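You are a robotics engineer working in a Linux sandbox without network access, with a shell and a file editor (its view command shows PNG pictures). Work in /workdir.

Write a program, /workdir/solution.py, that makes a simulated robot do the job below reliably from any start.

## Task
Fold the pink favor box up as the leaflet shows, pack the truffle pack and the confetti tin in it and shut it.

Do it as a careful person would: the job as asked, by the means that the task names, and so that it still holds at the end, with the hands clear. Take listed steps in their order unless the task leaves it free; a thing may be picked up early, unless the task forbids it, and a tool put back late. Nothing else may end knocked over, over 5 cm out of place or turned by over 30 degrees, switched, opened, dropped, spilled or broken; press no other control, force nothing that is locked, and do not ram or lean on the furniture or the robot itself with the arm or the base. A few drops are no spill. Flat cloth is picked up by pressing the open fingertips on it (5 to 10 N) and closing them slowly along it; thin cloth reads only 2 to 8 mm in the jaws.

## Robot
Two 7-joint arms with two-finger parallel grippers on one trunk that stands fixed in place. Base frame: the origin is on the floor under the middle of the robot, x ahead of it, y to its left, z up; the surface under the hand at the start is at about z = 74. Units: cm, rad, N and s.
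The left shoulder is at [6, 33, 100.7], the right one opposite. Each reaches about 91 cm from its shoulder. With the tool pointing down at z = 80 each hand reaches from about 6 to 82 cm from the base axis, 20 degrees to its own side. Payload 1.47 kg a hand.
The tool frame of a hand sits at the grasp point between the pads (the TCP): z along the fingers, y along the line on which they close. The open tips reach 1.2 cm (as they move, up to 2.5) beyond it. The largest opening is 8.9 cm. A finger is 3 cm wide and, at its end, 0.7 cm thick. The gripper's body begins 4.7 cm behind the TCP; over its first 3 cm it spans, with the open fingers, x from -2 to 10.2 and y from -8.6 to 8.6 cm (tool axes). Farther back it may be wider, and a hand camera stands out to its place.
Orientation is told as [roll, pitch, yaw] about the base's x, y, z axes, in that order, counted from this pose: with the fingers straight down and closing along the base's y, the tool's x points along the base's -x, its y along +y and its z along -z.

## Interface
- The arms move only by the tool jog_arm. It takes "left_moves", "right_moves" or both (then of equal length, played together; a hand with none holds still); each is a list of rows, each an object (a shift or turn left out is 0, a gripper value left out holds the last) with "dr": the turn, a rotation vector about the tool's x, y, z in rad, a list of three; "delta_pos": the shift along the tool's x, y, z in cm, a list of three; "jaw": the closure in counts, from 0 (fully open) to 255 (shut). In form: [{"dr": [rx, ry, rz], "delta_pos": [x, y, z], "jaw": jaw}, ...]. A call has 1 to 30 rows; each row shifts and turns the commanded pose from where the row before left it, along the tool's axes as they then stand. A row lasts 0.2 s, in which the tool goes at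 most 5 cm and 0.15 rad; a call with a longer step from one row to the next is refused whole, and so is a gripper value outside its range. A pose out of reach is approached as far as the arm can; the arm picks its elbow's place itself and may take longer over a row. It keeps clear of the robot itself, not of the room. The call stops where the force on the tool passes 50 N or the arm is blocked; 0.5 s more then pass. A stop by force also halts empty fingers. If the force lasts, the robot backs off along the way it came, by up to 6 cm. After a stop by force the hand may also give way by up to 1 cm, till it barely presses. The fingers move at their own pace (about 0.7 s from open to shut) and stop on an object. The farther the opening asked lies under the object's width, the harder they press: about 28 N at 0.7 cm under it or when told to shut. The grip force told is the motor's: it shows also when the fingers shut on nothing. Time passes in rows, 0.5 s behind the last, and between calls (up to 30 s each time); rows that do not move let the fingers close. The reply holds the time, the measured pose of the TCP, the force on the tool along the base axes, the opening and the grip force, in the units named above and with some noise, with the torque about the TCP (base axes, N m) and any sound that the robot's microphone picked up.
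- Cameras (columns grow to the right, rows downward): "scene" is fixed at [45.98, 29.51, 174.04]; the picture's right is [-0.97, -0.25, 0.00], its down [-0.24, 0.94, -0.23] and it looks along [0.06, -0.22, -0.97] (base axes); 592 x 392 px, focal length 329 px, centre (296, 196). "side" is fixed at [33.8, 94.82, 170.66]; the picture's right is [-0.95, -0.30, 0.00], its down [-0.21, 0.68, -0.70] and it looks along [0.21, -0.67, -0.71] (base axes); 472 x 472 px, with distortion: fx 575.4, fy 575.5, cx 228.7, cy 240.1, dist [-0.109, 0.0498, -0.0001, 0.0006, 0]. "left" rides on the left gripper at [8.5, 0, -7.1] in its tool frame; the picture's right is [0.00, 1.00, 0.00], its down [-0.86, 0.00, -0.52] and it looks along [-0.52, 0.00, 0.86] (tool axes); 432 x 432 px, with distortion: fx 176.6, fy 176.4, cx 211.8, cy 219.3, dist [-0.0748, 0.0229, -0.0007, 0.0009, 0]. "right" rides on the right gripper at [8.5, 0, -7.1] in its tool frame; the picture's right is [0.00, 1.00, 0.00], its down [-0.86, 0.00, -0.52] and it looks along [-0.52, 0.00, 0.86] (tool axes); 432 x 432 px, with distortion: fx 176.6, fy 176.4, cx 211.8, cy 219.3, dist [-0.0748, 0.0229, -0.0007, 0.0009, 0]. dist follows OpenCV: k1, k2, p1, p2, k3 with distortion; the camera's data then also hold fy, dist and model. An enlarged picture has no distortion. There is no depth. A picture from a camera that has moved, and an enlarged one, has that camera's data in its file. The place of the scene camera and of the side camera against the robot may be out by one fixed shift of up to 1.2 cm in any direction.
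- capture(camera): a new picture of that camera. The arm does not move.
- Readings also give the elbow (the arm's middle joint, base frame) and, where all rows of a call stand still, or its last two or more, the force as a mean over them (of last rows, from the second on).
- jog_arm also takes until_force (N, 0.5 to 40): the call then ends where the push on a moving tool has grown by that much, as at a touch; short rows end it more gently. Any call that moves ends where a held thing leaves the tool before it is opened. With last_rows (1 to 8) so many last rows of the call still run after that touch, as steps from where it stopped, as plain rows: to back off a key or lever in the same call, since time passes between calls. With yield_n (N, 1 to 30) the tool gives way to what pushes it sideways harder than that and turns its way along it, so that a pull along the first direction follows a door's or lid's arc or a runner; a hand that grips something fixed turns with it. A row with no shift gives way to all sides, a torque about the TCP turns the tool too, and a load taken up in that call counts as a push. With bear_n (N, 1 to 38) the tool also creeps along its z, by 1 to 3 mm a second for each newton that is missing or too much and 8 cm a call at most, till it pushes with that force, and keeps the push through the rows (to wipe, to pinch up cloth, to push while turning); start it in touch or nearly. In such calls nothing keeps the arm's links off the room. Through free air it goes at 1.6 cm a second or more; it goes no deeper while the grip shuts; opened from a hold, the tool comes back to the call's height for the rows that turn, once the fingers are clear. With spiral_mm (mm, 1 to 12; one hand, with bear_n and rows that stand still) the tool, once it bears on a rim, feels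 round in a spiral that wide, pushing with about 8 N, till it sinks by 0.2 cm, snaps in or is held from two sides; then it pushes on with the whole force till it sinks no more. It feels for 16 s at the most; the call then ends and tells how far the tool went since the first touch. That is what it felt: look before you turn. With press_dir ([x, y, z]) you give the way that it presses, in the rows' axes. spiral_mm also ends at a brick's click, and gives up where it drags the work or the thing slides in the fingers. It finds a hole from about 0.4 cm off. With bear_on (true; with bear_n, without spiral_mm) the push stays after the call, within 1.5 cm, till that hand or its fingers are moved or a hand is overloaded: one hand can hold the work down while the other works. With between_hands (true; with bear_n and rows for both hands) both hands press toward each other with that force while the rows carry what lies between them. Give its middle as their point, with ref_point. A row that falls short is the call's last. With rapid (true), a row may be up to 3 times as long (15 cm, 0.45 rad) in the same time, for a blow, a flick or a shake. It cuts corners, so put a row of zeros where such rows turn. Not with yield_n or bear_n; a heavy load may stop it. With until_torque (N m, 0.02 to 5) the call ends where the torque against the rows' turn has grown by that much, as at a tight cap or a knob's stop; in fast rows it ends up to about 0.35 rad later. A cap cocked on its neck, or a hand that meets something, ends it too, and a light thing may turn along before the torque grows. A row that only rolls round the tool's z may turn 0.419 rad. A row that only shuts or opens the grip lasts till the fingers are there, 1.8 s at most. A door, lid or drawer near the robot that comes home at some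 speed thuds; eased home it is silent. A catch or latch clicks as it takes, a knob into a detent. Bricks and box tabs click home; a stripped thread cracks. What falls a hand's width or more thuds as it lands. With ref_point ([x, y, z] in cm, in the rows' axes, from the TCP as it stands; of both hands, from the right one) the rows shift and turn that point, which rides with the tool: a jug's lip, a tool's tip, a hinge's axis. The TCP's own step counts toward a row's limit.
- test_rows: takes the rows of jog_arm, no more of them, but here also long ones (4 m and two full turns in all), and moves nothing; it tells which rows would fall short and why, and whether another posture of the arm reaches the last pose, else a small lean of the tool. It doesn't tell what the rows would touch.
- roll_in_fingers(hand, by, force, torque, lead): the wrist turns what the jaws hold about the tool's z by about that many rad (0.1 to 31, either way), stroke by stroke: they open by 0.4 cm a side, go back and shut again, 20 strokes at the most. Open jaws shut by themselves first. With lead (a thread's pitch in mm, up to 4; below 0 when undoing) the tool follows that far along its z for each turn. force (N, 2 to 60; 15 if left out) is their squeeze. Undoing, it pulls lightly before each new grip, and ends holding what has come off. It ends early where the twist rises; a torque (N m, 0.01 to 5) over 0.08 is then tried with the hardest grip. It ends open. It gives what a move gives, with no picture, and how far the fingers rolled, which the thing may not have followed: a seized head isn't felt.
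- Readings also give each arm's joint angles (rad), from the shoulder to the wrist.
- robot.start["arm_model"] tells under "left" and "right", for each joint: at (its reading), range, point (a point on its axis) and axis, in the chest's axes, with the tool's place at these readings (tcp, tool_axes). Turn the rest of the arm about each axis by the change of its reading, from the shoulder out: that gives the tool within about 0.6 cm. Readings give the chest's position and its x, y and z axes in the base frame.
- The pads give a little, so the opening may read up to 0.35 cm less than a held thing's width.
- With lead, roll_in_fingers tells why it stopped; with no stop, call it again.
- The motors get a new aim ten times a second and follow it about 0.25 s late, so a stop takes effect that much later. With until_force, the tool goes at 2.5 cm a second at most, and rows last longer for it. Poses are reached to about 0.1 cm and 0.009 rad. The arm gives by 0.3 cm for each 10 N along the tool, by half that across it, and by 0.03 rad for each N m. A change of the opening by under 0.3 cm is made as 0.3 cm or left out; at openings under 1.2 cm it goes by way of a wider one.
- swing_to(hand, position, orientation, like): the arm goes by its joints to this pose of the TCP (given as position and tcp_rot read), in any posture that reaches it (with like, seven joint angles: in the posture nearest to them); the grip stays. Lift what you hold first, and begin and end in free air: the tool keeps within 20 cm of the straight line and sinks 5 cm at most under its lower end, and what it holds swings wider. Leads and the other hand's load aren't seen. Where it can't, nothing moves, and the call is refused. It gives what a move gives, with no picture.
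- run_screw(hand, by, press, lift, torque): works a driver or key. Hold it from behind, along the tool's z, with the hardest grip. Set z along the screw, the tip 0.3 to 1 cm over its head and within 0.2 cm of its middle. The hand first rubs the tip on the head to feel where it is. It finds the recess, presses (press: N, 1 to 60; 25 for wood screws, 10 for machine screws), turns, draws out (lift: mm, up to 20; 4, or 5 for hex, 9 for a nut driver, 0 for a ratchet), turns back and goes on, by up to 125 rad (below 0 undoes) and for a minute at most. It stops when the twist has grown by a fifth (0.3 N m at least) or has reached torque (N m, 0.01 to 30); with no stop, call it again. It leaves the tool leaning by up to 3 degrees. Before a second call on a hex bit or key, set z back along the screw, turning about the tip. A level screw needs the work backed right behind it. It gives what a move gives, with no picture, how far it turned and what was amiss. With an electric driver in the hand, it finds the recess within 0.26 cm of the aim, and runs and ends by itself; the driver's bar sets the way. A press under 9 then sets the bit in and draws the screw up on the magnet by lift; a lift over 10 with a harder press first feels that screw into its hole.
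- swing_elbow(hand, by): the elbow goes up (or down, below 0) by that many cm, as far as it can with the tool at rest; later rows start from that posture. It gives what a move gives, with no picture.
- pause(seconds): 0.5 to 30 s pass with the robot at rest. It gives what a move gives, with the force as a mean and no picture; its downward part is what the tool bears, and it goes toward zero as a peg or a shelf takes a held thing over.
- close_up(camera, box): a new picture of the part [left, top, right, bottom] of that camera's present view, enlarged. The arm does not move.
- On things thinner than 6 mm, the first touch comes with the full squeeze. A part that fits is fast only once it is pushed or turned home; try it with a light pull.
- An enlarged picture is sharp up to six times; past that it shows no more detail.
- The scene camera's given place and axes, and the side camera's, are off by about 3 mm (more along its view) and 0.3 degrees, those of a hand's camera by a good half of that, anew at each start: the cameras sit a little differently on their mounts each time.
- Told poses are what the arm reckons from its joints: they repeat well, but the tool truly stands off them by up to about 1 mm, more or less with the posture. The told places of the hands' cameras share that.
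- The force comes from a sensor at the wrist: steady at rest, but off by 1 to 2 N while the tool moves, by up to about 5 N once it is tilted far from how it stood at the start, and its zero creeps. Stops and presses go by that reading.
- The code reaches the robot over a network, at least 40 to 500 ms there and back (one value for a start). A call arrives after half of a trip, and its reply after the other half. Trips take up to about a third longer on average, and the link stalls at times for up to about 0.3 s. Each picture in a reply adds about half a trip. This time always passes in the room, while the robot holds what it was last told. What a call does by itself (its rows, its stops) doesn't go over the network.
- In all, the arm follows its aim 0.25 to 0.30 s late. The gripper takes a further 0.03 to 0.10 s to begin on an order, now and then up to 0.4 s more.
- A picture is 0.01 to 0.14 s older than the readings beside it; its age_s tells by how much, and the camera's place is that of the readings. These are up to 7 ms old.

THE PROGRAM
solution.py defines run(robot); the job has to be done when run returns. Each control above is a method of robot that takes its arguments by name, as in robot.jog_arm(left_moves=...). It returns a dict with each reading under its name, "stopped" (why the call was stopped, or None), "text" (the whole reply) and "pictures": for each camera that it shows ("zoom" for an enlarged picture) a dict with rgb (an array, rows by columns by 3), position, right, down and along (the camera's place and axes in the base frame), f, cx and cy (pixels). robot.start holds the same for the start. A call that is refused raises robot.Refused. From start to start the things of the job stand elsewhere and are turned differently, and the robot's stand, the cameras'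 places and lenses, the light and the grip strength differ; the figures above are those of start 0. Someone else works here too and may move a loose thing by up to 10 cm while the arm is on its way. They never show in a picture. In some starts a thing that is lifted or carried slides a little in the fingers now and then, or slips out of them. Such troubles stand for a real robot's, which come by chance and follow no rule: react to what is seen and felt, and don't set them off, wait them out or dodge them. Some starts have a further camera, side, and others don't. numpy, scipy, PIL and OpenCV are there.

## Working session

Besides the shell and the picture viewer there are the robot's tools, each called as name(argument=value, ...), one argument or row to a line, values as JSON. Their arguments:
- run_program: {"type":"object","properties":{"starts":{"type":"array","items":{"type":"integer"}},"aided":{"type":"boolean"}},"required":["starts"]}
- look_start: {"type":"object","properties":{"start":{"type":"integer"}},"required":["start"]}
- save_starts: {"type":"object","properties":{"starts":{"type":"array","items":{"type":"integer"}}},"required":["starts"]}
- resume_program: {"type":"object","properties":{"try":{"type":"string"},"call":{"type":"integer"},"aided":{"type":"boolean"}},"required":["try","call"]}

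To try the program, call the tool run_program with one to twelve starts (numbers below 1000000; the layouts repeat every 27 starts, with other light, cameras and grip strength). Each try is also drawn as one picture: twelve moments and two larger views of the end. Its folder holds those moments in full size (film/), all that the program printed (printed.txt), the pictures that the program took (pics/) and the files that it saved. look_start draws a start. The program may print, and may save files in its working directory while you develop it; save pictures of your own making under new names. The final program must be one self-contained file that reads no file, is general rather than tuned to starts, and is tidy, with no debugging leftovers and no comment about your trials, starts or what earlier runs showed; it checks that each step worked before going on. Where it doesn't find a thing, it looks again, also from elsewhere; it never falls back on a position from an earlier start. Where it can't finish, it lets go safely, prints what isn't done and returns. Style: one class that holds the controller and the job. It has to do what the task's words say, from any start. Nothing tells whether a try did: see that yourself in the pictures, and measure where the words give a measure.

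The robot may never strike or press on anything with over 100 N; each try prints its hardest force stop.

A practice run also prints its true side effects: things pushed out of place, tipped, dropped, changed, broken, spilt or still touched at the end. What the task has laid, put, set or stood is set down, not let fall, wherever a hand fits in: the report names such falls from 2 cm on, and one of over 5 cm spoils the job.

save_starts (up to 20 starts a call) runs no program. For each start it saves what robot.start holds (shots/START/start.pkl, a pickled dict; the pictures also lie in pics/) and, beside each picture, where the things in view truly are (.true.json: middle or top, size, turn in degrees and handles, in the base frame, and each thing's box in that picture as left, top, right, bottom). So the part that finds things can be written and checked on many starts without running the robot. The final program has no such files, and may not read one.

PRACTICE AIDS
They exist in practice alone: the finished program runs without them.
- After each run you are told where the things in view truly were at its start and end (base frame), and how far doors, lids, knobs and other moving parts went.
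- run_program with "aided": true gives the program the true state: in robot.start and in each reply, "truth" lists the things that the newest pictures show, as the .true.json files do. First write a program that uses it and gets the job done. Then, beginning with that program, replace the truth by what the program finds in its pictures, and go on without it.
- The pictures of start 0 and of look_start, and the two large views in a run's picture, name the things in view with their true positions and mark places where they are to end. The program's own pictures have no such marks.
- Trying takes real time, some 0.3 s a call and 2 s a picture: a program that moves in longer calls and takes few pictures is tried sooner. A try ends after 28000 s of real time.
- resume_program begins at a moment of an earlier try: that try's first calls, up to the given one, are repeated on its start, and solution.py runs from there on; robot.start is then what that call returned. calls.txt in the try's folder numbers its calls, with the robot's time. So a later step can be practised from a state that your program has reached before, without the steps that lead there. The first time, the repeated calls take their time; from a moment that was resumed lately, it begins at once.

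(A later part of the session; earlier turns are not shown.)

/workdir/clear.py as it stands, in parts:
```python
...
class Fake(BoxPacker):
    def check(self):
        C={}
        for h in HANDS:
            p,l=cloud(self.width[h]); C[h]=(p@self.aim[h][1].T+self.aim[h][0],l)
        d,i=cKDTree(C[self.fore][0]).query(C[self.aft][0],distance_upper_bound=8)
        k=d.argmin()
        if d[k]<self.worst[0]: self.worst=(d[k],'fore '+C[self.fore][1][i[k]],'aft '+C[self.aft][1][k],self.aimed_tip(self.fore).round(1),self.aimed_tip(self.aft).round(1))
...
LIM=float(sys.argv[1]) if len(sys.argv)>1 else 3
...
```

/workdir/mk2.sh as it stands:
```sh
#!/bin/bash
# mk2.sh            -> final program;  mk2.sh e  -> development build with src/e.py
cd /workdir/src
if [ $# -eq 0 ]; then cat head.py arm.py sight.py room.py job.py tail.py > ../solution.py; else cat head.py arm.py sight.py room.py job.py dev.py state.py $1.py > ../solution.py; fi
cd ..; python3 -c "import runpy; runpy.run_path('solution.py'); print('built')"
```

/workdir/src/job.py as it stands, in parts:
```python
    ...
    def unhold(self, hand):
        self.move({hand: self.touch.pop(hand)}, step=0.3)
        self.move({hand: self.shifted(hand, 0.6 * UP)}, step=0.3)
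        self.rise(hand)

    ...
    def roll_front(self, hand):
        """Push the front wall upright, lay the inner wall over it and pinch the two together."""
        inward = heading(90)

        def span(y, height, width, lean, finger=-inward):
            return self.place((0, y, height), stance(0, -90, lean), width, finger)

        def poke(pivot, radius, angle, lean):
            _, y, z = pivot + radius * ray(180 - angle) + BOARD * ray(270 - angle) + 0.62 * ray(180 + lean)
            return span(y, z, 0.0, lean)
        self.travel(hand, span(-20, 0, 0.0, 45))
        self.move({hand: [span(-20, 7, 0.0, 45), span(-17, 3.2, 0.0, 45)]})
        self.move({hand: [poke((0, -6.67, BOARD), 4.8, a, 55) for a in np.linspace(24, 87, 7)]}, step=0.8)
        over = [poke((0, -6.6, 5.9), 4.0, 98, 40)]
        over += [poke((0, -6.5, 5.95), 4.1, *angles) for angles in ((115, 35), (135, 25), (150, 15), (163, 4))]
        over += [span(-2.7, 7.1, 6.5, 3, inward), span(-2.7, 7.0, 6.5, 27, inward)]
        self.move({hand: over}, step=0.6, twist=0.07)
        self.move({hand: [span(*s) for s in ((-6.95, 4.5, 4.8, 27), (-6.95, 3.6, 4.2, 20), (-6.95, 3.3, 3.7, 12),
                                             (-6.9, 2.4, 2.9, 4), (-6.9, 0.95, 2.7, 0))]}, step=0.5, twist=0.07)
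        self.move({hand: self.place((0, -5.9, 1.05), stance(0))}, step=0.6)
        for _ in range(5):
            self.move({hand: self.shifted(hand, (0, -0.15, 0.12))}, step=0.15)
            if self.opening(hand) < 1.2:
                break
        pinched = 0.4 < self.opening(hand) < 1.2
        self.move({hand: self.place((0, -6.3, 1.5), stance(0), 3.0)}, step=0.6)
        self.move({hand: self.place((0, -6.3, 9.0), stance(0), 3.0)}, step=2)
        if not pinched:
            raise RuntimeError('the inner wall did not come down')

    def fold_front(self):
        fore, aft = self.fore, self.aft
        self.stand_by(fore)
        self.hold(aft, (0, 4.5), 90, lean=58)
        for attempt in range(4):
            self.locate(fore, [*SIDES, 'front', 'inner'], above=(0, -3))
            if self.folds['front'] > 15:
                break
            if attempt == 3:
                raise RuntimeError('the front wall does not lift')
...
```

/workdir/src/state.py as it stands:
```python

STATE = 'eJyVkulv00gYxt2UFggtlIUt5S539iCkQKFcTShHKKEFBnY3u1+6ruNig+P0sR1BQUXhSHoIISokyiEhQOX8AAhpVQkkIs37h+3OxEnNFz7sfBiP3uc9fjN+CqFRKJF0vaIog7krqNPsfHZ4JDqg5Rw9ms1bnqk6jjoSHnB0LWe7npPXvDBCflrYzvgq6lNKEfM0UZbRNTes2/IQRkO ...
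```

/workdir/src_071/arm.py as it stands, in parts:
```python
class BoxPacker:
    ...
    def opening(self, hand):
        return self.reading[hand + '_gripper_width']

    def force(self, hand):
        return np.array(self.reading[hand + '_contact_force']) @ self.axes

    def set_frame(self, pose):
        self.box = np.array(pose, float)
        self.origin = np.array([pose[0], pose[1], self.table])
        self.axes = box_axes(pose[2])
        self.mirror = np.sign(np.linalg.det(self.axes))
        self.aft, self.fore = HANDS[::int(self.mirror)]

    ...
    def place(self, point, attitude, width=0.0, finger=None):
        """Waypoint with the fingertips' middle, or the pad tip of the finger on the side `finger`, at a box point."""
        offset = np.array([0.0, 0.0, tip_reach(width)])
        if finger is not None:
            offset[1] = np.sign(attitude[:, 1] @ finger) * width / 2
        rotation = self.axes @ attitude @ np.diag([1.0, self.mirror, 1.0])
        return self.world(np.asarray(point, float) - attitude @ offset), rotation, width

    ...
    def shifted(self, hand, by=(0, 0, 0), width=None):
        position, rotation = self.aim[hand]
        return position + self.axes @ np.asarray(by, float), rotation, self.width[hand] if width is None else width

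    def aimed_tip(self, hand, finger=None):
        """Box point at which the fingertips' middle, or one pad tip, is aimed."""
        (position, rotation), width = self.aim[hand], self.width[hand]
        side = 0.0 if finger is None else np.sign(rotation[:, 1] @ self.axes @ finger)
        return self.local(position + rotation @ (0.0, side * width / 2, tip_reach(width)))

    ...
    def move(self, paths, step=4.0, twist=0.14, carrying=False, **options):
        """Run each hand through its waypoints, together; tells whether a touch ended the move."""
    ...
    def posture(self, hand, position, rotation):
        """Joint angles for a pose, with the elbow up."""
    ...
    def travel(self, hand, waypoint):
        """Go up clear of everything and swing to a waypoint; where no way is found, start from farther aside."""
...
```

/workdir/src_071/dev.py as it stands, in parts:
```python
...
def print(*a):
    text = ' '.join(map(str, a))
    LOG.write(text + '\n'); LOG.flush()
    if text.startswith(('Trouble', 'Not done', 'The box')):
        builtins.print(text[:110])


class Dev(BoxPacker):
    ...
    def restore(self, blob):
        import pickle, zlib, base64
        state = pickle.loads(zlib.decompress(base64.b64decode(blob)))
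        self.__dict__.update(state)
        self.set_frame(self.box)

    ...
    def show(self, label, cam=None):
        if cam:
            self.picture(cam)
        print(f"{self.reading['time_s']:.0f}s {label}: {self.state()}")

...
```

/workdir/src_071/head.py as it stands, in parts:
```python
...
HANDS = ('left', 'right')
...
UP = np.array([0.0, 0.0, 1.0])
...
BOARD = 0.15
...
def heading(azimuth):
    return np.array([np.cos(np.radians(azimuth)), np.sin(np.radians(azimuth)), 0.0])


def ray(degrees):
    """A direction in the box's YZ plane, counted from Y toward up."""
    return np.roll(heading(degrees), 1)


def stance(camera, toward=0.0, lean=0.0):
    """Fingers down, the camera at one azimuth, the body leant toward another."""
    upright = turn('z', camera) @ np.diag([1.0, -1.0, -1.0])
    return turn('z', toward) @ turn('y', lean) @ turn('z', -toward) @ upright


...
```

resume_program(
  try="071_start26",
  call=300,
  aided=true,
)

```text
start 26: the program ran to its end; ended at 608 s after 53 calls; force stops 0; side effects: favor is still touched; picture: runs/072_start26/film.png
truly, at the start (base frame, cm): pink favor box middle [57.9, -6.7, 74.1], turned 23.0 degrees; truffle pack middle [48.8, -28.5, 74.9], turned 174.0 degrees; pink favor box inside top [57.8, -6.5, 74.3], turned 23.0 degrees; confetti tin middle [52.4, 32.3, 74.9], turned 20.0 degrees; coupe glass middle [54.1, -41.7, 78.4], turned -90.0 degrees; coupe glass middle [69.3, -41.2, 78.4], turned -90.0 degrees; pink favor box inner wall middle [64.1, -21.3, 74.1], turned to -0.0 degrees (shut 90.0, open 0.0); coupe glass middle [61.9, -48.1, 78.4], turned -90.0 degrees; pink favor box left front ear middle [50.9, -19.7, 74.1], turned to -0.0 degrees (shut 90.0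, open 0.0); pink favor box wall top middle [62.9, -18.4, 74.1], turned to -0.0 degrees (shut 90.0, open 0.0); pink favor box front wall middle [61.6, -15.5, 74.1], turned to -0.0 degrees (shut 90.0, open 0.0); coupe glass middle [51.5, -51.5, 78.4], turned -90.0 degrees; coupe glass middle [72.1, -51.1, 78.4], turned -90.0 degrees; pink favor box left side middle [47.3, -11.2, 74.1], turned to -0.0 degrees (shut 90.0, open 0.0); pink favor box lid flap middle [47.4, 18.2, 74.1], turned to -0.0 degrees (shut 90.0, open 0.0); pink favor box right front ear middle [72.1, -10.7, 74.1], turned to -0.0 degrees (shut 90.0, open 0.0)
truly, at the end (base frame, cm): pink favor box middle [55.5, 0.2, 74.1], turned 0.0 degrees; truffle pack middle [48.8, -28.5, 74.9], turned 174.0 degrees; pink favor box inside top [55.5, 0.4, 74.3], turned 0.0 degrees; confetti tin middle [68.3, 34.9, 74.9], turned 20.0 degrees; pink favor box back wall middle [55.5, 9.7, 74.2], turned to 0.0 degrees (shut 90.0, open 0.0); pink favor box inner wall middle [55.5, -7.6, 80.7], turned to 67.0 degrees (shut 90.0, open 0.0); pink favor box right back ear middle [61.4, 6.9, 77.1], turned to 82.1 degrees (shut 90.0, open 0.0); pink favor box left back ear middle [49.4, 6.9, 77.3], turned to 82.5 degrees (shut 90.0, open 0.0); pink favor box wall top middle [55.5, -10.0, 79.0], turned to 30.8 degrees (shut 90.0, open 0.0); pink favor box front wall middle [55.5, -8.2, 76.4], turned to 52.1 degrees (shut 90.0, open 0.0); pink favor box left front ear middle [49.5, -6.5, 77.3], turned to 82.5 degrees (shut 90.0, open 0.0); pink favor box right front ear middle [61.4, -6.4, 77.1], turned to 85.2 degrees (shut 90.0, open 0.0); pink favor box right side middle [64.3, 0.2, 77.0], turned to 87.2 degrees (shut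 90.0, open 0.0); pink favor box left side middle [46.5, 0.2, 77.0], turned to 83.6 degrees (shut 90.0, open 0.0); pink favor box lid middle [55.4, 18.7, 74.2], turned to -0.1 degrees (shut 90.0, open 0.0); pink favor box left lid wing middle [45.1, 19.0, 74.2], turned to 0.0 degrees (shut 90.0, open 0.0)
truly, parts that move: pink favor box inner wall turns from 90 (shut) to 0 (open) degrees: -0 at the start, -0 to 120.2 on the way, 67 at the end; pink favor box left front ear turns from 90 (shut) to 0 (open) degrees: -0 at the start, -9.4 to 144.8 on the way, 82.5 at the end; pink favor box wall top turns from 90 (shut) to 0 (open) degrees: -0 at the start, -0.1 to 59.4 on the way, 30.8 at the end; pink favor box front wall turns from 90 (shut) to 0 (open) degrees: -0 at the start, -0 to 92 on the way, 52.1 at the end; pink favor box left side turns from 90 (shut) to 0 (open) degrees: -0 at the start, -0 to 139.3 on the way, 83.6 at the end; pink favor box lid flap turns from 90 (shut) to 0 (open) degrees: -0 at the start, -0 to -0 on the way, 0 at the end; pink favor box right front ear turns from 90 (shut) to 0 (open) degrees: -0 at the start, -24.6 to 142.8 on the way, 85.2 at the end; pink favor box left back ear turns from 90 (shut) to 0 (open) degrees: 0 at the start, -9.3 to 146.1 on the way, 82.5 at the end
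```

```bash
cd /workdir && sed 's/ err.*//' runs/072_start26/log.txt; grep -h "roll_front" runs/065_start23/joints.txt | awk '{print $1,$2}' | head -20; for r in 064_start3 064_start5 064_start7 064_start10 064_start11 064_start14 065_start15 065_start16 065_start18 065_start19 065_start22 065_start23; do echo $r $(grep -c "roll_front" runs/$r/joints.txt) $(grep -A2 "== its tabs" runs/$r/log.txt | tail -2 | cut -c1-110); done
```

```text
564s start: fw=32 lbe=82 lfe=82 ls=84 rbe=82 rfe=81 rs=87 wt=10
571s [-20.   7.] F [0. 0.] w 0.00: iw=3
572s [-17.    3.2] F [0. 1.] w 0.00: 
574s [-11.5   1.5] F [-14.   9.] w 0.00: fw=24 iw=9 wt=20
575s [-11.1   2.2] F [-12.   9.] w 0.00: fw=34 iw=4 wt=15
577s [-10.5   2.9] F [-7.  6.] w 0.00: fw=44 rs=85 wt=13
578s [-9.9  3.5] F [-5.  6.] w 0.00: fw=54 iw=3 rfe=83 rs=84 wt=11
579s [-9.1  4. ] F [-5.  8.] w 0.00: fw=62 lfe=84 ls=82 rfe=84
580s [-8.3  4.3] F [-5.  8.] w 0.00: fw=70 lfe=86 rfe=86 rs=83
581s [-7.4  4.4] F [-2.  0.] w 0.00: fw=81 lfe=88 rfe=88
584s [-6.7  9.5] F [-1.  0.] w 0.00: fw=85 wt=12
586s [-5.4  9.4] F [-2.  1.] w 0.00: fw=91 iw=6 lfe=92 rfe=91 wt=15
587s [-4.3  8.7] F [-3.  3.] w 0.00: fw=92 iw=13 lfe=99 rfe=101 wt=26
588s [-3.6  8. ] F [-2.  4.] w 0.00: lfe=102 ls=81 rfe=104 wt=40
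590s [-3.2  7.2] F [-2.  4.] w 0.00: iw=14 lfe=101 rfe=103 wt=52
592s [-5.9  6.9] F [1. 4.] w 6.60: iw=12 lfe=98 rfe=98
594s [-5.6  5.5] F [-1.  5.] w 6.60: iw=15 rfe=100
595s [-4.8  5.6] F [-1.  5.] w 4.90: iw=23
596s [-5.   4.3] F [ 0. 10.] w 4.35: iw=63 lfe=96 ls=82 rfe=96 wt=40
598s [-5.1  3.7] F [ 2. 12.] w 3.94: fw=90 iw=84 lfe=92 rfe=92 wt=37
600s [-5.5  2.5] F [-1. 23.] w 3.57: iw=101 lfe=90 ls=84 rfe=90 rs=84
602s [-5.6  1. ] F [ 5. 17.] w 4.59: fw=89 iw=109 ls=86 rs=86 wt=44
603s [-5.9  1. ] F [ 6. 15.] w 3.94: iw=113 ls=87 rs=87 wt=52
605s [-6.1  1.2] F [-2.  9.] w 0.92: fw=90 iw=120 ls=88 rs=88 wt=59
606s [-6.3  1.5] F [ 2. -0.] w 3.03: iw=117 wt=51
608s [-6.3  9. ] F [0. 0.] w 2.99: fw=52 iw=67 lfe=82 ls=84 rfe=85 wt=31
536.0 rise<travel<roll_front<fold_front
539.8 swing<travel<roll_front<fold_front
541.0 swing<travel<roll_front<fold_front
542.6 roll_front<fold_front
547.2 roll_front<fold_front
553.8 roll_front<fold_front
555.2 roll_front<fold_front
559.1 roll_front<fold_front
560.8 roll_front<fold_front
561.8 roll_front<fold_front
563.6 roll_front<fold_front
565.0 roll_front<fold_front
566.5 roll_front<fold_front
064_start3 12 574s see#24 0.95 : fw=90 iw=103 lfe=90 ls=90 rfe=90 rs=90 wt=76 err [ 0.09 -0.13 0.53] tilt 0 SOUND heard: click, click
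064_start5 14 782s see#26 0.98 : fw=90 iw=100 lfe=90 ls=90 rfe=90 rs=90 wt=79 err [-0.11 -0.09 -0.68] tilt 0 SOUND heard: click, click
064_start7 14 676s see#28 0.96 : fw=90 iw=101 lfe=90 ls=91 rfe=90 rs=90 wt=78 err [-0.07 -0.13 -0.29] tilt 0 SOUND heard: click, click
064_start10 12 619s see#26 0.98 : fw=90 iw=102 lfe=90 ls=90 rfe=90 rs=90 wt=77 err [ 0.1 -0.02 0.54] tilt 0 SOUND heard: click, click
064_start11 16 651s see#28 0.97 : fw=90 iw=101 lfe=90 ls=91 rfe=90 rs=90 wt=78 err [-0.14 -0.02 -0.02] tilt 0 SOUND heard: click, click
064_start14 12 673s see#28 0.98 : fw=90 iw=103 lfe=90 ls=90 rfe=90 rs=90 wt=76 err [-0.05 -0.05 0.07] tilt 0 SOUND heard: click, click
065_start15 12 643s see#28 0.98 : fw=90 iw=102 lfe=90 ls=90 rfe=90 rs=90 wt=78 err [-0.07 -0.04 -0.16] tilt 0 SOUND heard: click, click
065_start16 12 697s see#28 0.97 : fw=90 iw=102 lfe=90 ls=90 rfe=90 rs=90 wt=77 err [ 0.14 -0.11 0.12] tilt 0 SOUND heard: click, click
065_start18 12 619s see#28 0.97 : fw=90 iw=102 lfe=90 ls=90 rfe=90 rs=90 wt=77 err [-0.14 -0.08 -0.23] tilt 0 SOUND heard: click, click
065_start19 12 640s see#34 0.99 : fw=90 iw=102 lfe=90 ls=90 rfe=90 rs=90 wt=77 err [-0.07 -0.02 -0.4 ] tilt 0 SOUND heard: click, click
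065_start22 14 674s see#26 0.99 : fw=90 iw=100 lfe=90 ls=90 rfe=90 rs=90 wt=79 err [-0.11 -0.03 -0.22] tilt 0 SOUND heard: click, click
065_start23 13 578s see#26 0.98 : fw=90 iw=102 lfe=90 ls=90 rfe=90 rs=90 wt=77 err [-0.07 -0.13 0.04] tilt 0 SOUND heard: click, click
```

```bash
cd /workdir && for r in 064_start3 064_start5 064_start7 064_start10 064_start11 064_start14 065_start15 065_start16 065_start18 065_start19 065_start22 065_start23; do echo "--$r"; sed -n '/== the sides/,/== its tabs/p' runs/$r/log.txt | grep -E "peak|see#" | sed -E 's/ err .*//; s/see#[0-9]+!* [0-9.]+//; s/(FFE|NFE|FBE|NBE|I|F)=-?[0-9]+ ?//g; s/ (wt|iw|fw|bw)=-?[0-9]+//g; s/^[0-9]+s//; s/  +/ /g' | tr '\n' '|' | cut -c1-520; echo; done
```

```text
--064_start3
 FS=-1 NS=-2: | FS=-1 NS=-2: | peak F [ 5. 3. 10.]: rbe=-19 rfe=-19 rs=143| FS=85 : rbe=-12 rfe=-12 rs=87| peak F [-10. 3. 9.]: lbe=-24 lfe=-24 ls=145| NS=85 : lbe=-13 lfe=-13 ls=88| FS=85 NS=85 : | FS=79 NS=81 : lbe=82 ls=83 rbe=82 rs=80| FS=79 NS=81 : | FS=78 NS=81 : lfe=82 rfe=81| FS=79 NS=81 : | FS=78 NS=80 : ls=82|

--064_start5
 FS=-1 NS=-1: | FS=-1 NS=-2: | peak F [ 5. 7. 11.]: rbe=-23 rfe=-23 rs=145| FS=86 : rbe=-13 rfe=-13 rs=88| peak F [-2. 3. 9.]: lbe=-14 lfe=-14 ls=142| NS=81 : lbe=-1 lfe=-1 ls=84| peak F [-1. 1. 4.]: lbe=-57 lfe=-57 ls=154| NS=87 : lbe=-32 lfe=-32 ls=91| FS=86 NS=88 : | FS=80 NS=83 : lbe=82 ls=86 rbe=84 rs=81| FS=80 NS=84 : | FS=81 NS=82 : lfe=83 ls=84 rfe=82| FS=81 NS=82 : | FS=80 NS=82 : ls=84|

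--064_start7
 FS=-1 NS=-1: | FS=-1 NS=-1: | peak F [ 5. 3. 10.]: rbe=-16 rfe=-16 rs=142| FS=85 : rbe=-10 rfe=-10 rs=86| peak F [-6. -0. 7.]: lbe=-8 lfe=-8 ls=139| NS=80 : lbe=-1 lfe=-1 ls=83| peak F [-3. 1. 7.]: lbe=-56 lfe=-57 ls=154| NS=88 : lbe=-30 lfe=-30 ls=91| FS=84 NS=89 : | FS=79 NS=84 : lbe=83 ls=87 rbe=83 rs=81| FS=79 NS=84 : | FS=79 NS=81 : lfe=82 ls=84 rfe=82| FS=79 NS=81 : | FS=78 NS=80 : ls=83|

--064_start10
 FS=-1 NS=-1: | FS=-1 NS=-1: | peak F [ 5. 3. 10.]: rbe=-18 rfe=-18 rs=143| FS=85 : rbe=-12 rfe=-12 rs=87| peak F [-2. -0. 11.]: lbe=-26 lfe=-26 ls=146| NS=85 : lbe=-13 lfe=-13 ls=87| FS=85 NS=84 : | FS=78 NS=81 : lbe=82 ls=84 rbe=82 rs=80| FS=79 NS=82 : | FS=80 NS=81 : lfe=82 rfe=82 rs=82| FS=80 NS=81 : | FS=80 NS=80 : ls=82 rs=81|

--064_start11
 FS=-1 NS=-1: | FS=-1 NS=-2: | peak F [ 4. 5. 12.]: rbe=-21 rfe=-21 rs=144| FS=86 : rbe=-13 rfe=-13 rs=88| peak F [-7. 1. 5.]: lbe=-8 lfe=-8 ls=139| NS=80 : lbe=-1 lfe=-1 ls=83| peak F [-1. -1. 6.]: lbe=-58 lfe=-58 ls=154| NS=89 : lbe=-31 lfe=-31 ls=92| FS=86 NS=88 : | FS=80 NS=84 : lbe=82 ls=87 rbe=82 rs=82| FS=80 NS=85 : | FS=82 NS=83 : lfe=82 ls=86 rfe=82 rs=83| FS=82 NS=83 : | FS=80 NS=81 : ls=84 rs=82|

--064_start14
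 FS=-1 NS=-1: | FS=-1 NS=-1: | peak F [ 6. 2. 10.]: rbe=-16 rfe=-16 rs=142| FS=85 : rbe=-9 rfe=-10 rs=86| peak F [-6. -2. 4.]: lbe=-6 lfe=-6 ls=138| NS=79 : lbe=-1 lfe=-1 ls=82| peak F [-1. 0. 6.]: lbe=-57 lfe=-57 ls=154| NS=88 : lbe=-29 lfe=-29 ls=91| FS=84 NS=88 : | FS=80 NS=84 : lbe=83 ls=87 rbe=83 rs=82| FS=80 NS=85 : | FS=79 NS=82 : lfe=81 ls=84 rfe=82 rs=80| FS=79 NS=82 : | FS=78 NS=80 : ls=83|

--065_start15
 FS=-1 NS=-1: | FS=-1 NS=-0: | peak F [ 5. 6. 11.]: rbe=-21 rfe=-21 rs=144| FS=86 : rbe=-13 rfe=-13 rs=88| peak F [-5. 1. 9.]: lbe=-24 lfe=-24 ls=145| NS=84 : lbe=-12 lfe=-12 ls=87| FS=86 NS=84 : | FS=77 NS=80 : lbe=83 ls=83 rbe=81 rs=78| FS=77 NS=81 : | FS=80 NS=82 : lfe=82 rfe=82 rs=82| FS=80 NS=81 : | FS=80 NS=80 : ls=82|

--065_start16
 FS=-1 NS=-1: | FS=-1 NS=-2: | peak F [ 3. 1. 11.]: rbe=-17 rfe=-17 rs=143| FS=85 : rbe=-11 rfe=-11 rs=86| peak F [-4. -1. 10.]: lbe=-25 lfe=-25 ls=145| NS=85 : lbe=-13 lfe=-13 ls=87| FS=85 NS=85 : | FS=79 NS=81 : lbe=82 ls=84 rbe=83 rs=80| FS=79 NS=81 : | FS=79 NS=82 : lfe=82 rfe=82| FS=79 NS=82 : | FS=79 NS=80 : ls=83|

--065_start18
 FS=-1 NS=-1: | FS=-1 NS=-1: | peak F [ 4. 5. 13.]: rbe=-20 rfe=-20 rs=144| FS=86 : rbe=-13 rfe=-13 rs=88| peak F [-9. 2. 10.]: lbe=-24 lfe=-24 ls=146| NS=85 : lbe=-13 lfe=-13 ls=88| FS=86 NS=85 : | FS=80 NS=80 : lbe=82 ls=83 rbe=82 rs=81| FS=80 NS=81 : | FS=81 NS=81 : lfe=82 rfe=81| FS=81 NS=81 : | FS=80 NS=80 : ls=82|

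--065_start19
 FS=-2 NS=-1: | FS=-1 NS=-2: | peak F [ 2. 3. 11.]: rbe=-15 rfe=-15 rs=142| FS=83 : rbe=-7 rfe=-7 rs=85| peak F [-8. 2. 9.]: lbe=-23 lfe=-23 ls=145| NS=85 : lbe=-13 lfe=-13 ls=87| FS=83 NS=85 : | FS=78 NS=82 : lbe=82 ls=84 rbe=82 rs=80| FS=78 NS=82 : | FS=78 NS=81 : lfe=83 ls=83 rfe=81| FS=78 NS=81 : | FS=77 NS=80 : ls=82 rs=79|

--065_start22
 FS=-1 NS=-1: | FS=-1 NS=-2: | peak F [ 4. 5. 11.]: rbe=-17 rfe=-17 rs=142| FS=85 : rbe=-10 rfe=-11 rs=86| peak F [-6. 0. 9.]: lbe=-26 lfe=-26 ls=146| NS=85 : lbe=-13 lfe=-13 ls=87| FS=85 NS=85 : | FS=79 NS=82 : lbe=83 ls=84 rbe=82 rs=80| FS=79 NS=82 : | FS=79 NS=81 : lfe=82 ls=83 rfe=82| FS=80 NS=81 : | FS=79 NS=79 : ls=82|

--065_start23
 FS=-1 NS=-1: | FS=-1 NS=-0: | peak F [ 4. 5. 12.]: rbe=-17 rfe=-17 rs=143| FS=85 : rbe=-11 rfe=-11 rs=86| peak F [-7. 3. 10.]: lbe=-28 lfe=-28 ls=147| NS=85 : lbe=-15 lfe=-15 ls=88| FS=85 NS=85 : | FS=80 NS=82 : lbe=82 ls=85 rbe=83 rs=82| FS=81 NS=83 : | FS=79 NS=81 : lfe=81 ls=83 rfe=81 rs=80| FS=79 NS=81 : | FS=78 NS=79 : ls=82|
```

```bash
cd /workdir && sed -n '/def crease/,/def press/p' src/job.py; cat clear.py sing.py
```

```text
    def crease(self, hand, name):
        """Bend a panel past upright and let it spring back, each time farther, till it rests at the least angle."""
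        _, outline, azimuth = PANELS[name]
        out, camera = heading(azimuth), 0 if name == 'flap' else 90
        length = np.ptp(outline @ out)
        least, peak, farthest, dwell, along, tilt, outward = CREASES[name]
        hinge = (outline[0] @ out) * out + (0, along, 0)
        radius = length - 1.6
        loose = [name, *(panel for panel in PANELS if PANELS[panel][0] == name)]

        def slant(degrees):
            return heading(degrees)[0] * out + heading(degrees)[1] * UP

        def attitude(lean):
            return turn('x', -tilt) @ stance(camera, azimuth, lean)

        def behind(point):
            return self.place(hinge + point, attitude(3 if name in SIDES else min(outward, 12)), 3.0, out)

        def above(reach, height):
            return self.place(hinge + reach * out + height * UP, attitude(0))

        def press(degrees):
import runpy, sys, pickle, numpy as np, subprocess, inspect
from scipy.spatial import cKDTree, ConvexHull
src=''.join(open(f'src/{n}.py').read() for n in ('head','arm','sight','room','job'))
exec(src)
start=pickle.load(open('shots/0/start.pkl','rb'))
def boxpts(x0,x1,y0,y1,b0,b1,s=0.5):
    g=np.stack(np.meshgrid(*[np.linspace(a,b,int((b-a)/s)+2) for a,b in ((x0,x1),(y0,y1),(-b1,-b0))]),-1).reshape(-1,3)
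    lo,hi=g.min(0),g.max(0)
    return g[(np.isclose(g,lo)|np.isclose(g,hi)).any(1)]
def cloud(w):
    pts=[];tr=tip_reach(w)
    for b in np.arange(0,7,0.5):
        out=np.interp(b,(0,0.5,4.5,6,7.2),(0.7+w/2,1.3+w/2,4.2+w/2,4.2+w/2,5.1))
        for s in(-1,1):
            for y in np.linspace(w/2,out,6):
                for x in (-1.7,0,1.7): pts.append((x,s*y,tr-b))
    t0=tip_reach(0)
    P=[np.array(pts),boxpts(-2.5,3.8,-5.1,5.1,7.2,10)+(0,0,t0),boxpts(-5.5,10.7,-2.2,2.2,9,12.5)+(0,0,t0)]
    P.append(np.array([(4.7*np.cos(a),4.7*np.sin(a),t0-b) for a in np.linspace(0,6.28,40) for b in np.arange(10,31,0.7)]))
    lab=np.concatenate([[n]*len(p) for n,p in zip(('finger','body','camera','wrist'),P)])
    return np.concatenate(P),lab
class R:
    start=start
    Refused=KeyError
class Fake(BoxPacker):
    def check(self):
        C={}
        for h in HANDS:
            p,l=cloud(self.width[h]); C[h]=(p@self.aim[h][1].T+self.aim[h][0],l)
        d,i=cKDTree(C[self.fore][0]).query(C[self.aft][0],distance_upper_bound=8)
        k=d.argmin()
        if d[k]<self.worst[0]: self.worst=(d[k],'fore '+C[self.fore][1][i[k]],'aft '+C[self.aft][1][k],self.aimed_tip(self.fore).round(1),self.aimed_tip(self.aft).round(1))
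    def move(self,paths,step=4,twist=.14,carrying=False,**o):
        self.worst=(8,)
        paths={h:p if isinstance(p,list) else [p] for h,p in paths.items()}
        for i in range(max(map(len,paths.values()))):
            old={h:self.shifted(h) for h in paths}
            for t in (0.33,0.66,1):
                for h,p in paths.items():
                    (p0,r0,w0),(p1,r1,w1)=old[h],p[min(i,len(p)-1)]
                    self.aim[h]=p0+t*(p1-p0),r0@Rot.from_rotvec(t*Rot.from_matrix(r0.T@r1).as_rotvec()).as_matrix(); self.width[h]=w0+t*(w1-w0)
                self.check()
        if self.worst[0]<LIM:
            st=inspect.stack(); print('  %.1f'%self.worst[0],*self.worst[1:],' < '.join(f'{f.function}:{f.lineno}' for f in st[1:3]))
        return o.get('until_force')==3
    def travel(self,hand,w):
        self.rise(hand)
        position, rotation, width = w
        tips = position[2] + rotation[2, 2] * tip_reach(width) - self.table
        p1=position + UP * max(self.travel_height() - tips, 0.0); p0,r0=self.aim[hand]; self.worst=(8,)
        for t in np.linspace(0,1,12):
            self.aim[hand]=p0+t*(p1-p0),r0@Rot.from_rotvec(t*Rot.from_matrix(r0.T@rotation).as_rotvec()).as_matrix(); self.check()
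        self.width[hand]=width; self.check()
        if self.worst[0]<LIM:
            st=inspect.stack(); print('  %.1f'%self.worst[0],*self.worst[1:],'travel',' < '.join(f'{f.function}:{f.lineno}' for f in st[1:3]))
    def wait(self,s): pass
    def steer(self,*a,**k): self.pushed=True
    def insist(self,*a): pass
    def picture(self,c): pass
    def opening(self,h): return 0.8
    def force(self,h):
        return np.zeros(3)
    def lack(self): return np.zeros(3)
    def locate(self,hand,loose=(),above=(0,4),height=30,lean=10):
        self.look(hand,above,height,lean=lean)
        for n in loose:
            if self.folds[n]>40: self.folds[n]=90.
    def is_shut(self,h): return True
LIM=float(sys.argv[1]) if len(sys.argv)>1 else 3
for pose in ((57,0,0),(52.3,0,0)):
    j=Fake(R); j.edge=40 if pose[0]>55 else 42.5; j.set_frame(pose); j.clicks=2
    print('=====',pose)
    for t,s in j.steps():
        if t.startswith(('lay','pack')): continue
        print(t); s()
import sys,re
s=open('clear.py').read()
s=s[:s.index("LIM=float")]
exec(s)
LIM=-1
rec={}
class F2(Fake):
    def check(self):
        st=inspect.stack()
        key=' < '.join(f'{f.function}:{f.lineno}' for f in st[2:5] if f.function!='<module>')
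        if st[1].function=='travel': return
        for h in HANDS:
            if getattr(self,'last',{}).get(h) is self.aim[h]: continue
            self.last={**getattr(self,'last',{}),h:self.aim[h]}
            q=self.posture(h,*self.aim[h]); e=np.linalg.norm(self.linkage(h,q)[0]-self.aim[h][0])
            if abs(q[5])<Q6 or e>0.2 or abs(q[6])>2.9 or q[3]<0.55:
                k=(key,h[0],int(np.sign(self.aimed_tip(h)[0])))
                if k not in rec or abs(q[5])<abs(rec[k][0][5]): rec[k]=(q,e,self.aimed_tip(h))
Q6=float(sys.argv[1])
for x,y,edge in eval(sys.argv[2]):
    rec.clear()
    j=F2(R); j.edge=edge; j.set_frame((x,y,0)); j.clicks=2
    for t,s in j.steps():
        if t.startswith(('lay','pack')): continue
        s()
    print('=====',x,y)
    for k,(q,e,t) in rec.items(): print(k[1],k[0],q.round(2),'%.1f'%e,t.round(1))
```

```bash
cd /workdir
cat > src/g.py <<'EOF'


class Trace(Dev):
    def say(self, label=''):
        self.show(label + ' '.join(f'{h[0]} {self.aimed_tip(h).round(1)} F {self.force(h).round(0)} w {self.opening(h):.2f}' for h in HANDS), 'scene')

    def upto_pinch(self, hand):
        inward = heading(90)

        def span(y, height, width, lean, finger=-inward):
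            return self.place((0, y, height), stance(0, -90, lean), width, finger)

        def poke(pivot, radius, angle, lean):
            _, y, z = pivot + radius * ray(180 - angle) + BOARD * ray(270 - angle) + 0.62 * ray(180 + lean)
            return span(y, z, 0.0, lean)
        self.travel(hand, span(-20, 0, 0.0, 45))
        self.move({hand: [span(-20, 7, 0.0, 45), span(-17, 3.2, 0.0, 45)]})
        self.move({hand: [poke((0, -6.67, BOARD), 4.8, a, 55) for a in np.linspace(24, 87, 7)]}, step=0.8)
        over = [poke((0, -6.6, 5.9), 4.0, 98, 40)]
        over += [poke((0, -6.5, 5.95), 4.1, *angles) for angles in ((115, 35), (135, 25), (150, 15), (163, 4))]
        over += [span(-2.7, 7.1, 6.5, 3, inward), span(-2.7, 7.0, 6.5, 27, inward)]
        self.move({hand: over}, step=0.6, twist=0.07)
        self.move({hand: [span(*s) for s in ((-6.95, 4.5, 4.8, 27), (-6.95, 3.6, 4.2, 20), (-6.95, 3.3, 3.7, 12),
                                             (-6.9, 2.4, 2.9, 4), (-6.9, 0.95, 2.7, 0))]}, step=0.5, twist=0.07)
        self.move({hand: self.place((0, -5.9, 1.05), stance(0))}, step=0.6)
        self.say('pinch ')


def run(robot):
    j = Trace(robot); j.restore(STATE)
    j.touch[j.aft] = j.shifted(j.aft, 0.3 * UP)
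    h = j.fore
    j.upto_pinch(h)
    j.move({h: j.place((0, -6.3, 1.3), stance(0))}, step=0.2); j.say('centre ')
    for i in range(2):
        j.move({h: j.place((0, -6.3, 1.3), stance(0), 1.4)}, step=0.6); j.say('loose ')
        j.move({h: j.place((0, -6.3, 3.3), stance(0), 1.4)}, step=0.6); j.say('up ')
        j.move({h: j.place((0, -6.3, 3.3), stance(0), 0)}, step=0.6); j.say('shut ')
        j.move({h: j.place((0, -6.3, 2.3), stance(0), 0)}, step=0.2); j.say('down ')
        j.move({h: j.place((0, -6.3, 1.3), stance(0), 0)}, step=0.2); j.say('down ')
    j.move({h: j.place((0, -6.3, 1.3), stance(0), 1.4)}, step=0.6); j.say('loose ')
EOF
./mk2.sh g
```

```text
built
```

resume_program(
  try="071_start26",
  call=300,
  aided=true,
)

```text
start 26: the program ran to its end; ended at 614 s after 34 calls; force stops 0; side effects: favor is still touched; favor front is still touched; favor inner is still touched; picture: runs/073_start26/film.png
truly, at the start (base frame, cm): pink favor box middle [57.9, -6.7, 74.1], turned 23.0 degrees; truffle pack middle [48.8, -28.5, 74.9], turned 174.0 degrees; pink favor box inside top [57.8, -6.5, 74.3], turned 23.0 degrees; confetti tin middle [52.4, 32.3, 74.9], turned 20.0 degrees; coupe glass middle [54.1, -41.7, 78.4], turned -90.0 degrees; coupe glass middle [69.3, -41.2, 78.4], turned -90.0 degrees; pink favor box inner wall middle [64.1, -21.3, 74.1], turned to -0.0 degrees (shut 90.0, open 0.0); coupe glass middle [61.9, -48.1, 78.4], turned -90.0 degrees; pink favor box left front ear middle [50.9, -19.7, 74.1], turned to -0.0 degrees (shut 90.0, open 0.0); pink favor box wall top middle [62.9, -18.4, 74.1], turned to -0.0 degrees (shut 90.0, open 0.0); pink favor box front wall middle [61.6, -15.5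, 74.1], turned to -0.0 degrees (shut 90.0, open 0.0); coupe glass middle [51.5, -51.5, 78.4], turned -90.0 degrees; coupe glass middle [72.1, -51.1, 78.4], turned -90.0 degrees; pink favor box left side middle [47.3, -11.2, 74.1], turned to -0.0 degrees (shut 90.0, open 0.0); pink favor box lid flap middle [47.4, 18.2, 74.1], turned to -0.0 degrees (shut 90.0, open 0.0); pink favor box right front ear middle [72.1, -10.7, 74.1], turned to -0.0 degrees (shut 90.0, open 0.0)
truly, at the end (base frame, cm): pink favor box middle [55.7, -0.2, 74.1], turned 0.0 degrees; truffle pack middle [48.8, -28.5, 74.9], turned 174.0 degrees; pink favor box inside top [55.7, 0.0, 74.3], turned 0.0 degrees; confetti tin middle [68.3, 34.9, 74.9], turned 20.0 degrees; pink favor box inner wall middle [55.7, -5.9, 77.4], turned to 118.5 degrees (shut 90.0, open 0.0); pink favor box front wall middle [55.7, -6.8, 77.0], turned to 90.1 degrees (shut 90.0, open 0.0); pink favor box wall top middle [55.7, -6.5, 80.1], turned to 54.3 degrees (shut 90.0, open 0.0); pink favor box back wall middle [55.7, 9.3, 74.2], turned to 0.0 degrees (shut 90.0, open 0.0); pink favor box left front ear middle [49.8, -6.5, 77.1], turned to 89.7 degrees (shut 90.0, open 0.0); pink favor box left back ear middle [49.8, 6.5, 77.1], turned to 82.4 degrees (shut 90.0, open 0.0); pink favor box right back ear middle [61.5, 6.5, 77.1], turned to 82.0 degrees (shut 90.0, open 0.0); pink favor box right front ear middle [61.5, -6.5, 77.1], turned to 89.7 degrees (shut 90.0, open 0.0); pink favor box left side middle [46.9, -0.2, 77.0], turned to 87.9 degrees (shut 90.0, open 0.0); pink favor box right side middle [64.4, -0.2, 77.0], turned to 88.0 degrees (shut 90.0, open 0.0); pink favor box lid middle [55.7, 18.3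, 74.2], turned to -0.0 degrees (shut 90.0, open 0.0); pink favor box left lid wing middle [45.3, 18.6, 74.2], turned to 0.0 degrees (shut 90.0, open 0.0)
truly, parts that move: pink favor box inner wall turns from 90 (shut) to 0 (open) degrees: -0 at the start, -0 to 121.3 on the way, 118.5 at the end; pink favor box left front ear turns from 90 (shut) to 0 (open) degrees: -0 at the start, -0 to 98.8 on the way, 89.7 at the end; pink favor box wall top turns from 90 (shut) to 0 (open) degrees: -0 at the start, -0 to 60.5 on the way, 54.3 at the end; pink favor box front wall turns from 90 (shut) to 0 (open) degrees: -0 at the start, -0 to 91.3 on the way, 90.1 at the end; pink favor box left side turns from 90 (shut) to 0 (open) degrees: -0 at the start, -0 to 87.9 on the way, 87.9 at the end; pink favor box lid flap turns from 90 (shut) to 0 (open) degrees: -0 at the start, -0 to -0 on the way, -0 at the end; pink favor box right front ear turns from 90 (shut) to 0 (open) degrees: -0 at the start, -0 to 98.2 on the way, 89.7 at the end; pink favor box back wall turns from 90 (shut) to 0 (open) degrees: 0 at the start, 0 to 4.1 on the way, 0 at the end
```

```bash
cd /workdir && sed 's/ err.*//' $(ls -d runs/* | tail -1)/log.txt
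```

```text
589s pinch l [0.1 4.5 1.5] F [ 1.  2. 25.] w 0.00 r [-0.  -5.9  1. ] F [-2. 13. 13.] w 5.13: fw=89 iw=107 lbe=82 lfe=89 ls=85 rbe=82 rfe=89 rs=85 wt=35
590s centre l [0.1 4.5 1.5] F [ 1.  0. 25.] w 0.00 r [ 0.  -6.3  1.3] F [ 1. 14. 10.] w 4.62: iw=110 ls=86 rs=86 wt=41
592s loose l [0.1 4.5 1.5] F [ 1.  0. 24.] w 0.00 r [ 0.  -6.3  1.3] F [ 1. 10. 10.] w 3.94: iw=114 ls=87 rs=87 wt=51
      STOP stopped in row 4 (right hand): the held thing left the tool; the commanded pose is now the measured one
595s up l [0.1 4.5 1.5] F [ 1. -1.  3.] w 0.00 r [ 0.  -6.3  3.3] F [-1.  3.  0.] w 1.53: iw=117
597s shut l [0.1 4.5 1.5] F [-0.  1.  4.] w 0.00 r [ 0.  -6.3  3.3] F [-0. -1. -0.] w 0.92: fw=90 iw=121 ls=88 rs=88 wt=58
599s down l [0.1 4.5 1.5] F [1. 1. 3.] w 0.00 r [ 0.  -6.3  2.3] F [-7. -6. 17.] w 0.92: iw=120 wt=60
600s down l [0.1 4.5 1.5] F [2. 2. 3.] w 0.00 r [ 0.  -6.3  1.3] F [-7. -6. 24.] w 0.95: 
603s loose l [0.1 4.5 1.5] F [1. 0. 3.] w 0.00 r [ 0.  -6.3  1.3] F [-1.  2.  1.] w 1.50: iw=119 wt=54
605s up l [0.1 4.5 1.5] F [ 1. -1.  5.] w 0.00 r [ 0.  -6.3  3.3] F [-1.  1. -1.] w 1.29: bw=4 iw=121 wt=52
607s shut l [0.1 4.5 1.5] F [ 1. -0.  5.] w 0.00 r [ 0.  -6.3  3.3] F [-0.  1.  0.] w 1.05: wt=57
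609s down l [0.1 4.5 1.5] F [1. 2. 4.] w 0.00 r [ 0.  -6.3  2.3] F [-0. -3.  1.] w 0.92: bw=0 iw=120 wt=60
611s down l [0.1 4.5 1.5] F [1. 2. 3.] w 0.00 r [ 0.  -6.3  1.3] F [-6. -6. 16.] w 0.92: 
614s loose l [0.1 4.5 1.5] F [1. 1. 4.] w 0.00 r [ 0.  -6.3  1.3] F [1. 2. 2.] w 1.43: iw=118 wt=54
```

```bash
cd /workdir && cat > /tmp/c.py <<'EOF'
s=open('/workdir/clear.py').read(); exec(s[:s.index("LIM=float")]); LIM=-1
for pose in ((57,0,0),(49,0,0)):
  j=Fake(R); j.set_frame(pose); print(pose)
  for xf,xa in ((4.5,-4.5),(5,-5.5)):
    for cam,tow,lean in ((-90,180,30),(-90,135,35),(-90,135,45),(-90,120,45),(-45,135,45),(-70,110,50),(-90,90,45),(-90,90,58),(180,90,30),(0,90,58),(-135,135,30)):
        j.aim[j.fore]=j.place((xf,-6.35,1.2),stance(0),1.3)[:2]; j.width[j.fore]=1.3
        j.aim[j.aft]=j.place((xa,-6.35,6.3),stance(cam,tow,lean))[:2]; j.width[j.aft]=0; j.worst=(8,); j.check()
        q=j.posture(j.aft,*j.aim[j.aft])
        print(xf,xa,cam,tow,lean,'%.1f'%j.worst[0],*j.worst[1:3],q.round(2))
EOF
python3 /tmp/c.py
```

```text
(57, 0, 0)
4.5 -4.5 -90 180 30 2.1 fore camera aft finger [ 0.75  0.45  0.02  1.99 -0.9   0.47 -0.03]
4.5 -4.5 -90 135 35 1.5 fore camera aft finger [ 0.51  0.43  0.17  2.25 -0.1  -0.14 -0.83]
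4.5 -4.5 -90 135 45 2.3 fore camera aft finger [ 0.54  0.49  0.12  2.33 -0.14 -0.46 -0.8 ]
4.5 -4.5 -90 120 45 1.4 fore camera aft finger [ 0.1   0.58  0.38  2.22 -0.8  -0.37 -0.37]
4.5 -4.5 -45 135 45 1.9 fore wrist aft camera [ 0.54  0.49  0.12  2.33 -0.14 -0.46 -0.01]
4.5 -4.5 -70 110 50 1.0 fore camera aft finger [ 0.55  0.44  0.07  2.09  1.87  0.45 -2.34]
4.5 -4.5 -90 90 45 0.1 fore wrist aft body [ 0.4   0.5   0.14  1.97  1.24  0.64 -2.09]
4.5 -4.5 -90 90 58 0.5 fore camera aft finger [ 0.33  0.55  0.13  1.99  1.52  0.82 -2.4 ]
4.5 -4.5 180 90 30 0.2 fore wrist aft camera [ 0.35  0.49  0.27  1.94  0.66  0.52 -3.05]
4.5 -4.5 0 90 58 1.4 fore camera aft body [ 0.33  0.55  0.13  1.99  1.52  0.82 -0.83]
4.5 -4.5 -135 135 30 1.3 fore camera aft finger [ 0.55  0.42  0.14  2.19  0.01  0.02 -1.7 ]
5 -5.5 -90 180 30 3.6 fore camera aft finger [ 0.76  0.44  0.03  2.01 -0.91  0.48 -0.01]
5 -5.5 -90 135 35 3.0 fore camera aft finger [ 0.54  0.41  0.15  2.28 -0.1  -0.15 -0.81]
5 -5.5 -90 135 45 3.7 fore camera aft finger [ 0.56  0.48  0.11  2.36 -0.12 -0.48 -0.81]
5 -5.5 -90 120 45 2.9 fore camera aft finger [ 0.15  0.55  0.33  2.25 -0.79 -0.4  -0.35]
5 -5.5 -45 135 45 3.4 fore wrist aft camera [ 0.56  0.48  0.11  2.36 -0.12 -0.48 -0.02]
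5 -5.5 -70 110 50 2.3 fore camera aft finger [ 0.57  0.42  0.06  2.11  1.9   0.45 -2.37]
5 -5.5 -90 90 45 0.4 fore camera aft body [ 0.41  0.48  0.14  2.    1.27  0.63 -2.11]
5 -5.5 -90 90 58 1.1 fore camera aft finger [ 0.34  0.53  0.12  2.02  1.54  0.82 -2.42]
5 -5.5 180 90 30 1.1 fore wrist aft camera [ 0.35  0.47  0.28  1.98  0.67  0.5  -3.05]
5 -5.5 0 90 58 1.8 fore wrist aft camera [ 0.34  0.53  0.12  2.02  1.54  0.82 -0.85]
5 -5.5 -135 135 30 2.8 fore camera aft finger [ 0.57  0.4   0.14  2.22 -0.02  0.   -1.66]
(49, 0, 0)
4.5 -4.5 -90 180 30 2.1 fore camera aft finger [ 0.81  0.32  0.09  2.17 -0.99  0.51  0.16]
4.5 -4.5 -90 135 35 1.5 fore camera aft finger [ 0.8   0.3   0.03  2.47  0.12 -0.24 -0.87]
4.5 -4.5 -90 135 45 2.3 fore camera aft finger [ 0.73  0.38  0.09  2.55  0.08 -0.58 -0.86]
4.5 -4.5 -90 120 45 1.4 fore camera aft finger [ 0.39  0.42  0.2   2.49 -0.55 -0.54 -0.45]
4.5 -4.5 -45 135 45 1.9 fore wrist aft camera [ 0.73  0.38  0.09  2.55  0.08 -0.58 -0.07]
4.5 -4.5 -70 110 50 1.0 fore camera aft finger [ 0.67  0.29  0.05  2.29  2.13  0.44 -2.52]
4.5 -4.5 -90 90 45 0.1 fore wrist aft body [ 0.52  0.33  0.12  2.22  1.45  0.58 -2.23]
4.5 -4.5 -90 90 58 0.5 fore camera aft finger [ 0.43  0.38  0.1   2.24  1.7   0.8  -2.54]
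4.5 -4.5 180 90 30 0.2 fore wrist aft camera [ 0.4   0.33  0.32  2.2   0.82  0.41 -3.05]
4.5 -4.5 0 90 58 1.4 fore camera aft body [ 0.43  0.38  0.1   2.24  1.7   0.8  -0.96]
4.5 -4.5 -135 135 30 1.3 fore camera aft finger [ 0.78  0.28 -0.01  2.41 -0.2  -0.07 -1.38]
5 -5.5 -90 180 30 3.6 fore camera aft finger [ 0.82  0.31  0.09  2.19 -1.    0.52  0.19]
5 -5.5 -90 135 35 3.0 fore camera aft finger [ 0.84  0.28  0.02  2.49  0.17 -0.25 -0.9 ]
5 -5.5 -90 135 45 3.7 fore camera aft finger [ 0.76  0.37  0.09  2.57  0.12 -0.59 -0.87]
5 -5.5 -90 120 45 2.9 fore camera aft finger [ 0.42  0.4   0.19  2.52 -0.51 -0.55 -0.46]
5 -5.5 -45 135 45 3.4 fore wrist aft camera [ 0.76  0.37  0.09  2.57  0.12 -0.59 -0.08]
5 -5.5 -70 110 50 2.3 fore camera aft finger [ 0.69  0.27  0.05  2.32  2.16  0.43 -2.55]
5 -5.5 -90 90 45 0.4 fore camera aft body [ 0.53  0.31  0.12  2.24  1.48  0.57 -2.24]
5 -5.5 -90 90 58 1.1 fore camera aft finger [ 0.44  0.37  0.1   2.27  1.72  0.8  -2.55]
5 -5.5 180 90 30 1.1 fore wrist aft camera [ 0.42  0.31  0.32  2.23  0.85  0.39 -3.05]
5 -5.5 0 90 58 1.8 fore wrist aft camera [ 0.44  0.37  0.1   2.27  1.72  0.8  -0.98]
5 -5.5 -135 135 30 2.8 fore camera aft finger [ 0.83  0.26 -0.06  2.43 -0.23 -0.08 -1.34]
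```

```bash
cd /workdir && python3 - <<'EOF'
s=open('src/g.py').read()
s=s[:s.index("    j.move({h: j.place((0, -6.3, 1.3), stance(0))}, step=0.2); j.say('centre ')")]
s+='''    for _ in range(5):
        j.move({h: j.shifted(h, (0, -0.15, 0.12))}, step=0.15); j.say()
        if j.opening(h) < 1.2:
            break
    j.move({h: j.place((0, -6.35, 1.5), stance(0), 1.4)}, step=0.6); j.say('loose ')
    j.unhold(j.aft)
    j.move({h: j.place((5, -6.35, 1.5), stance(0), 1.4)}, step=1); j.say('slid ')
    a = j.aft
    att = stance(-90, 180, 30)
    j.travel(a, j.place((-9, 3, 15), att)); j.say('swung ')
    j.move({a: [j.place((-8, -6.35, 12), att), j.place((-5.5, -6.35, 7.5), att)]}); j.say('over ')
    for z in np.arange(6.9, 4.5, -0.3):
        j.move({a: j.place((-5.5, -6.35, z), att)}, step=0.3); j.say('press ')
        if j.force(a)[2] > 36:
            break
    j.move({a: j.place((-5.5, -6.35, 7.5), att)}, step=0.3); j.say('off ')
    j.move({h: j.place((5, -6.3, 1.5), stance(0), 3.0)}, step=0.6)
    j.move({h: j.place((5, -6.3, 9.0), stance(0), 3.0)}, step=2); j.say('free ')
'''
open('src/g.py','w').write(s)
EOF
./mk2.sh g
```

```text
built
```

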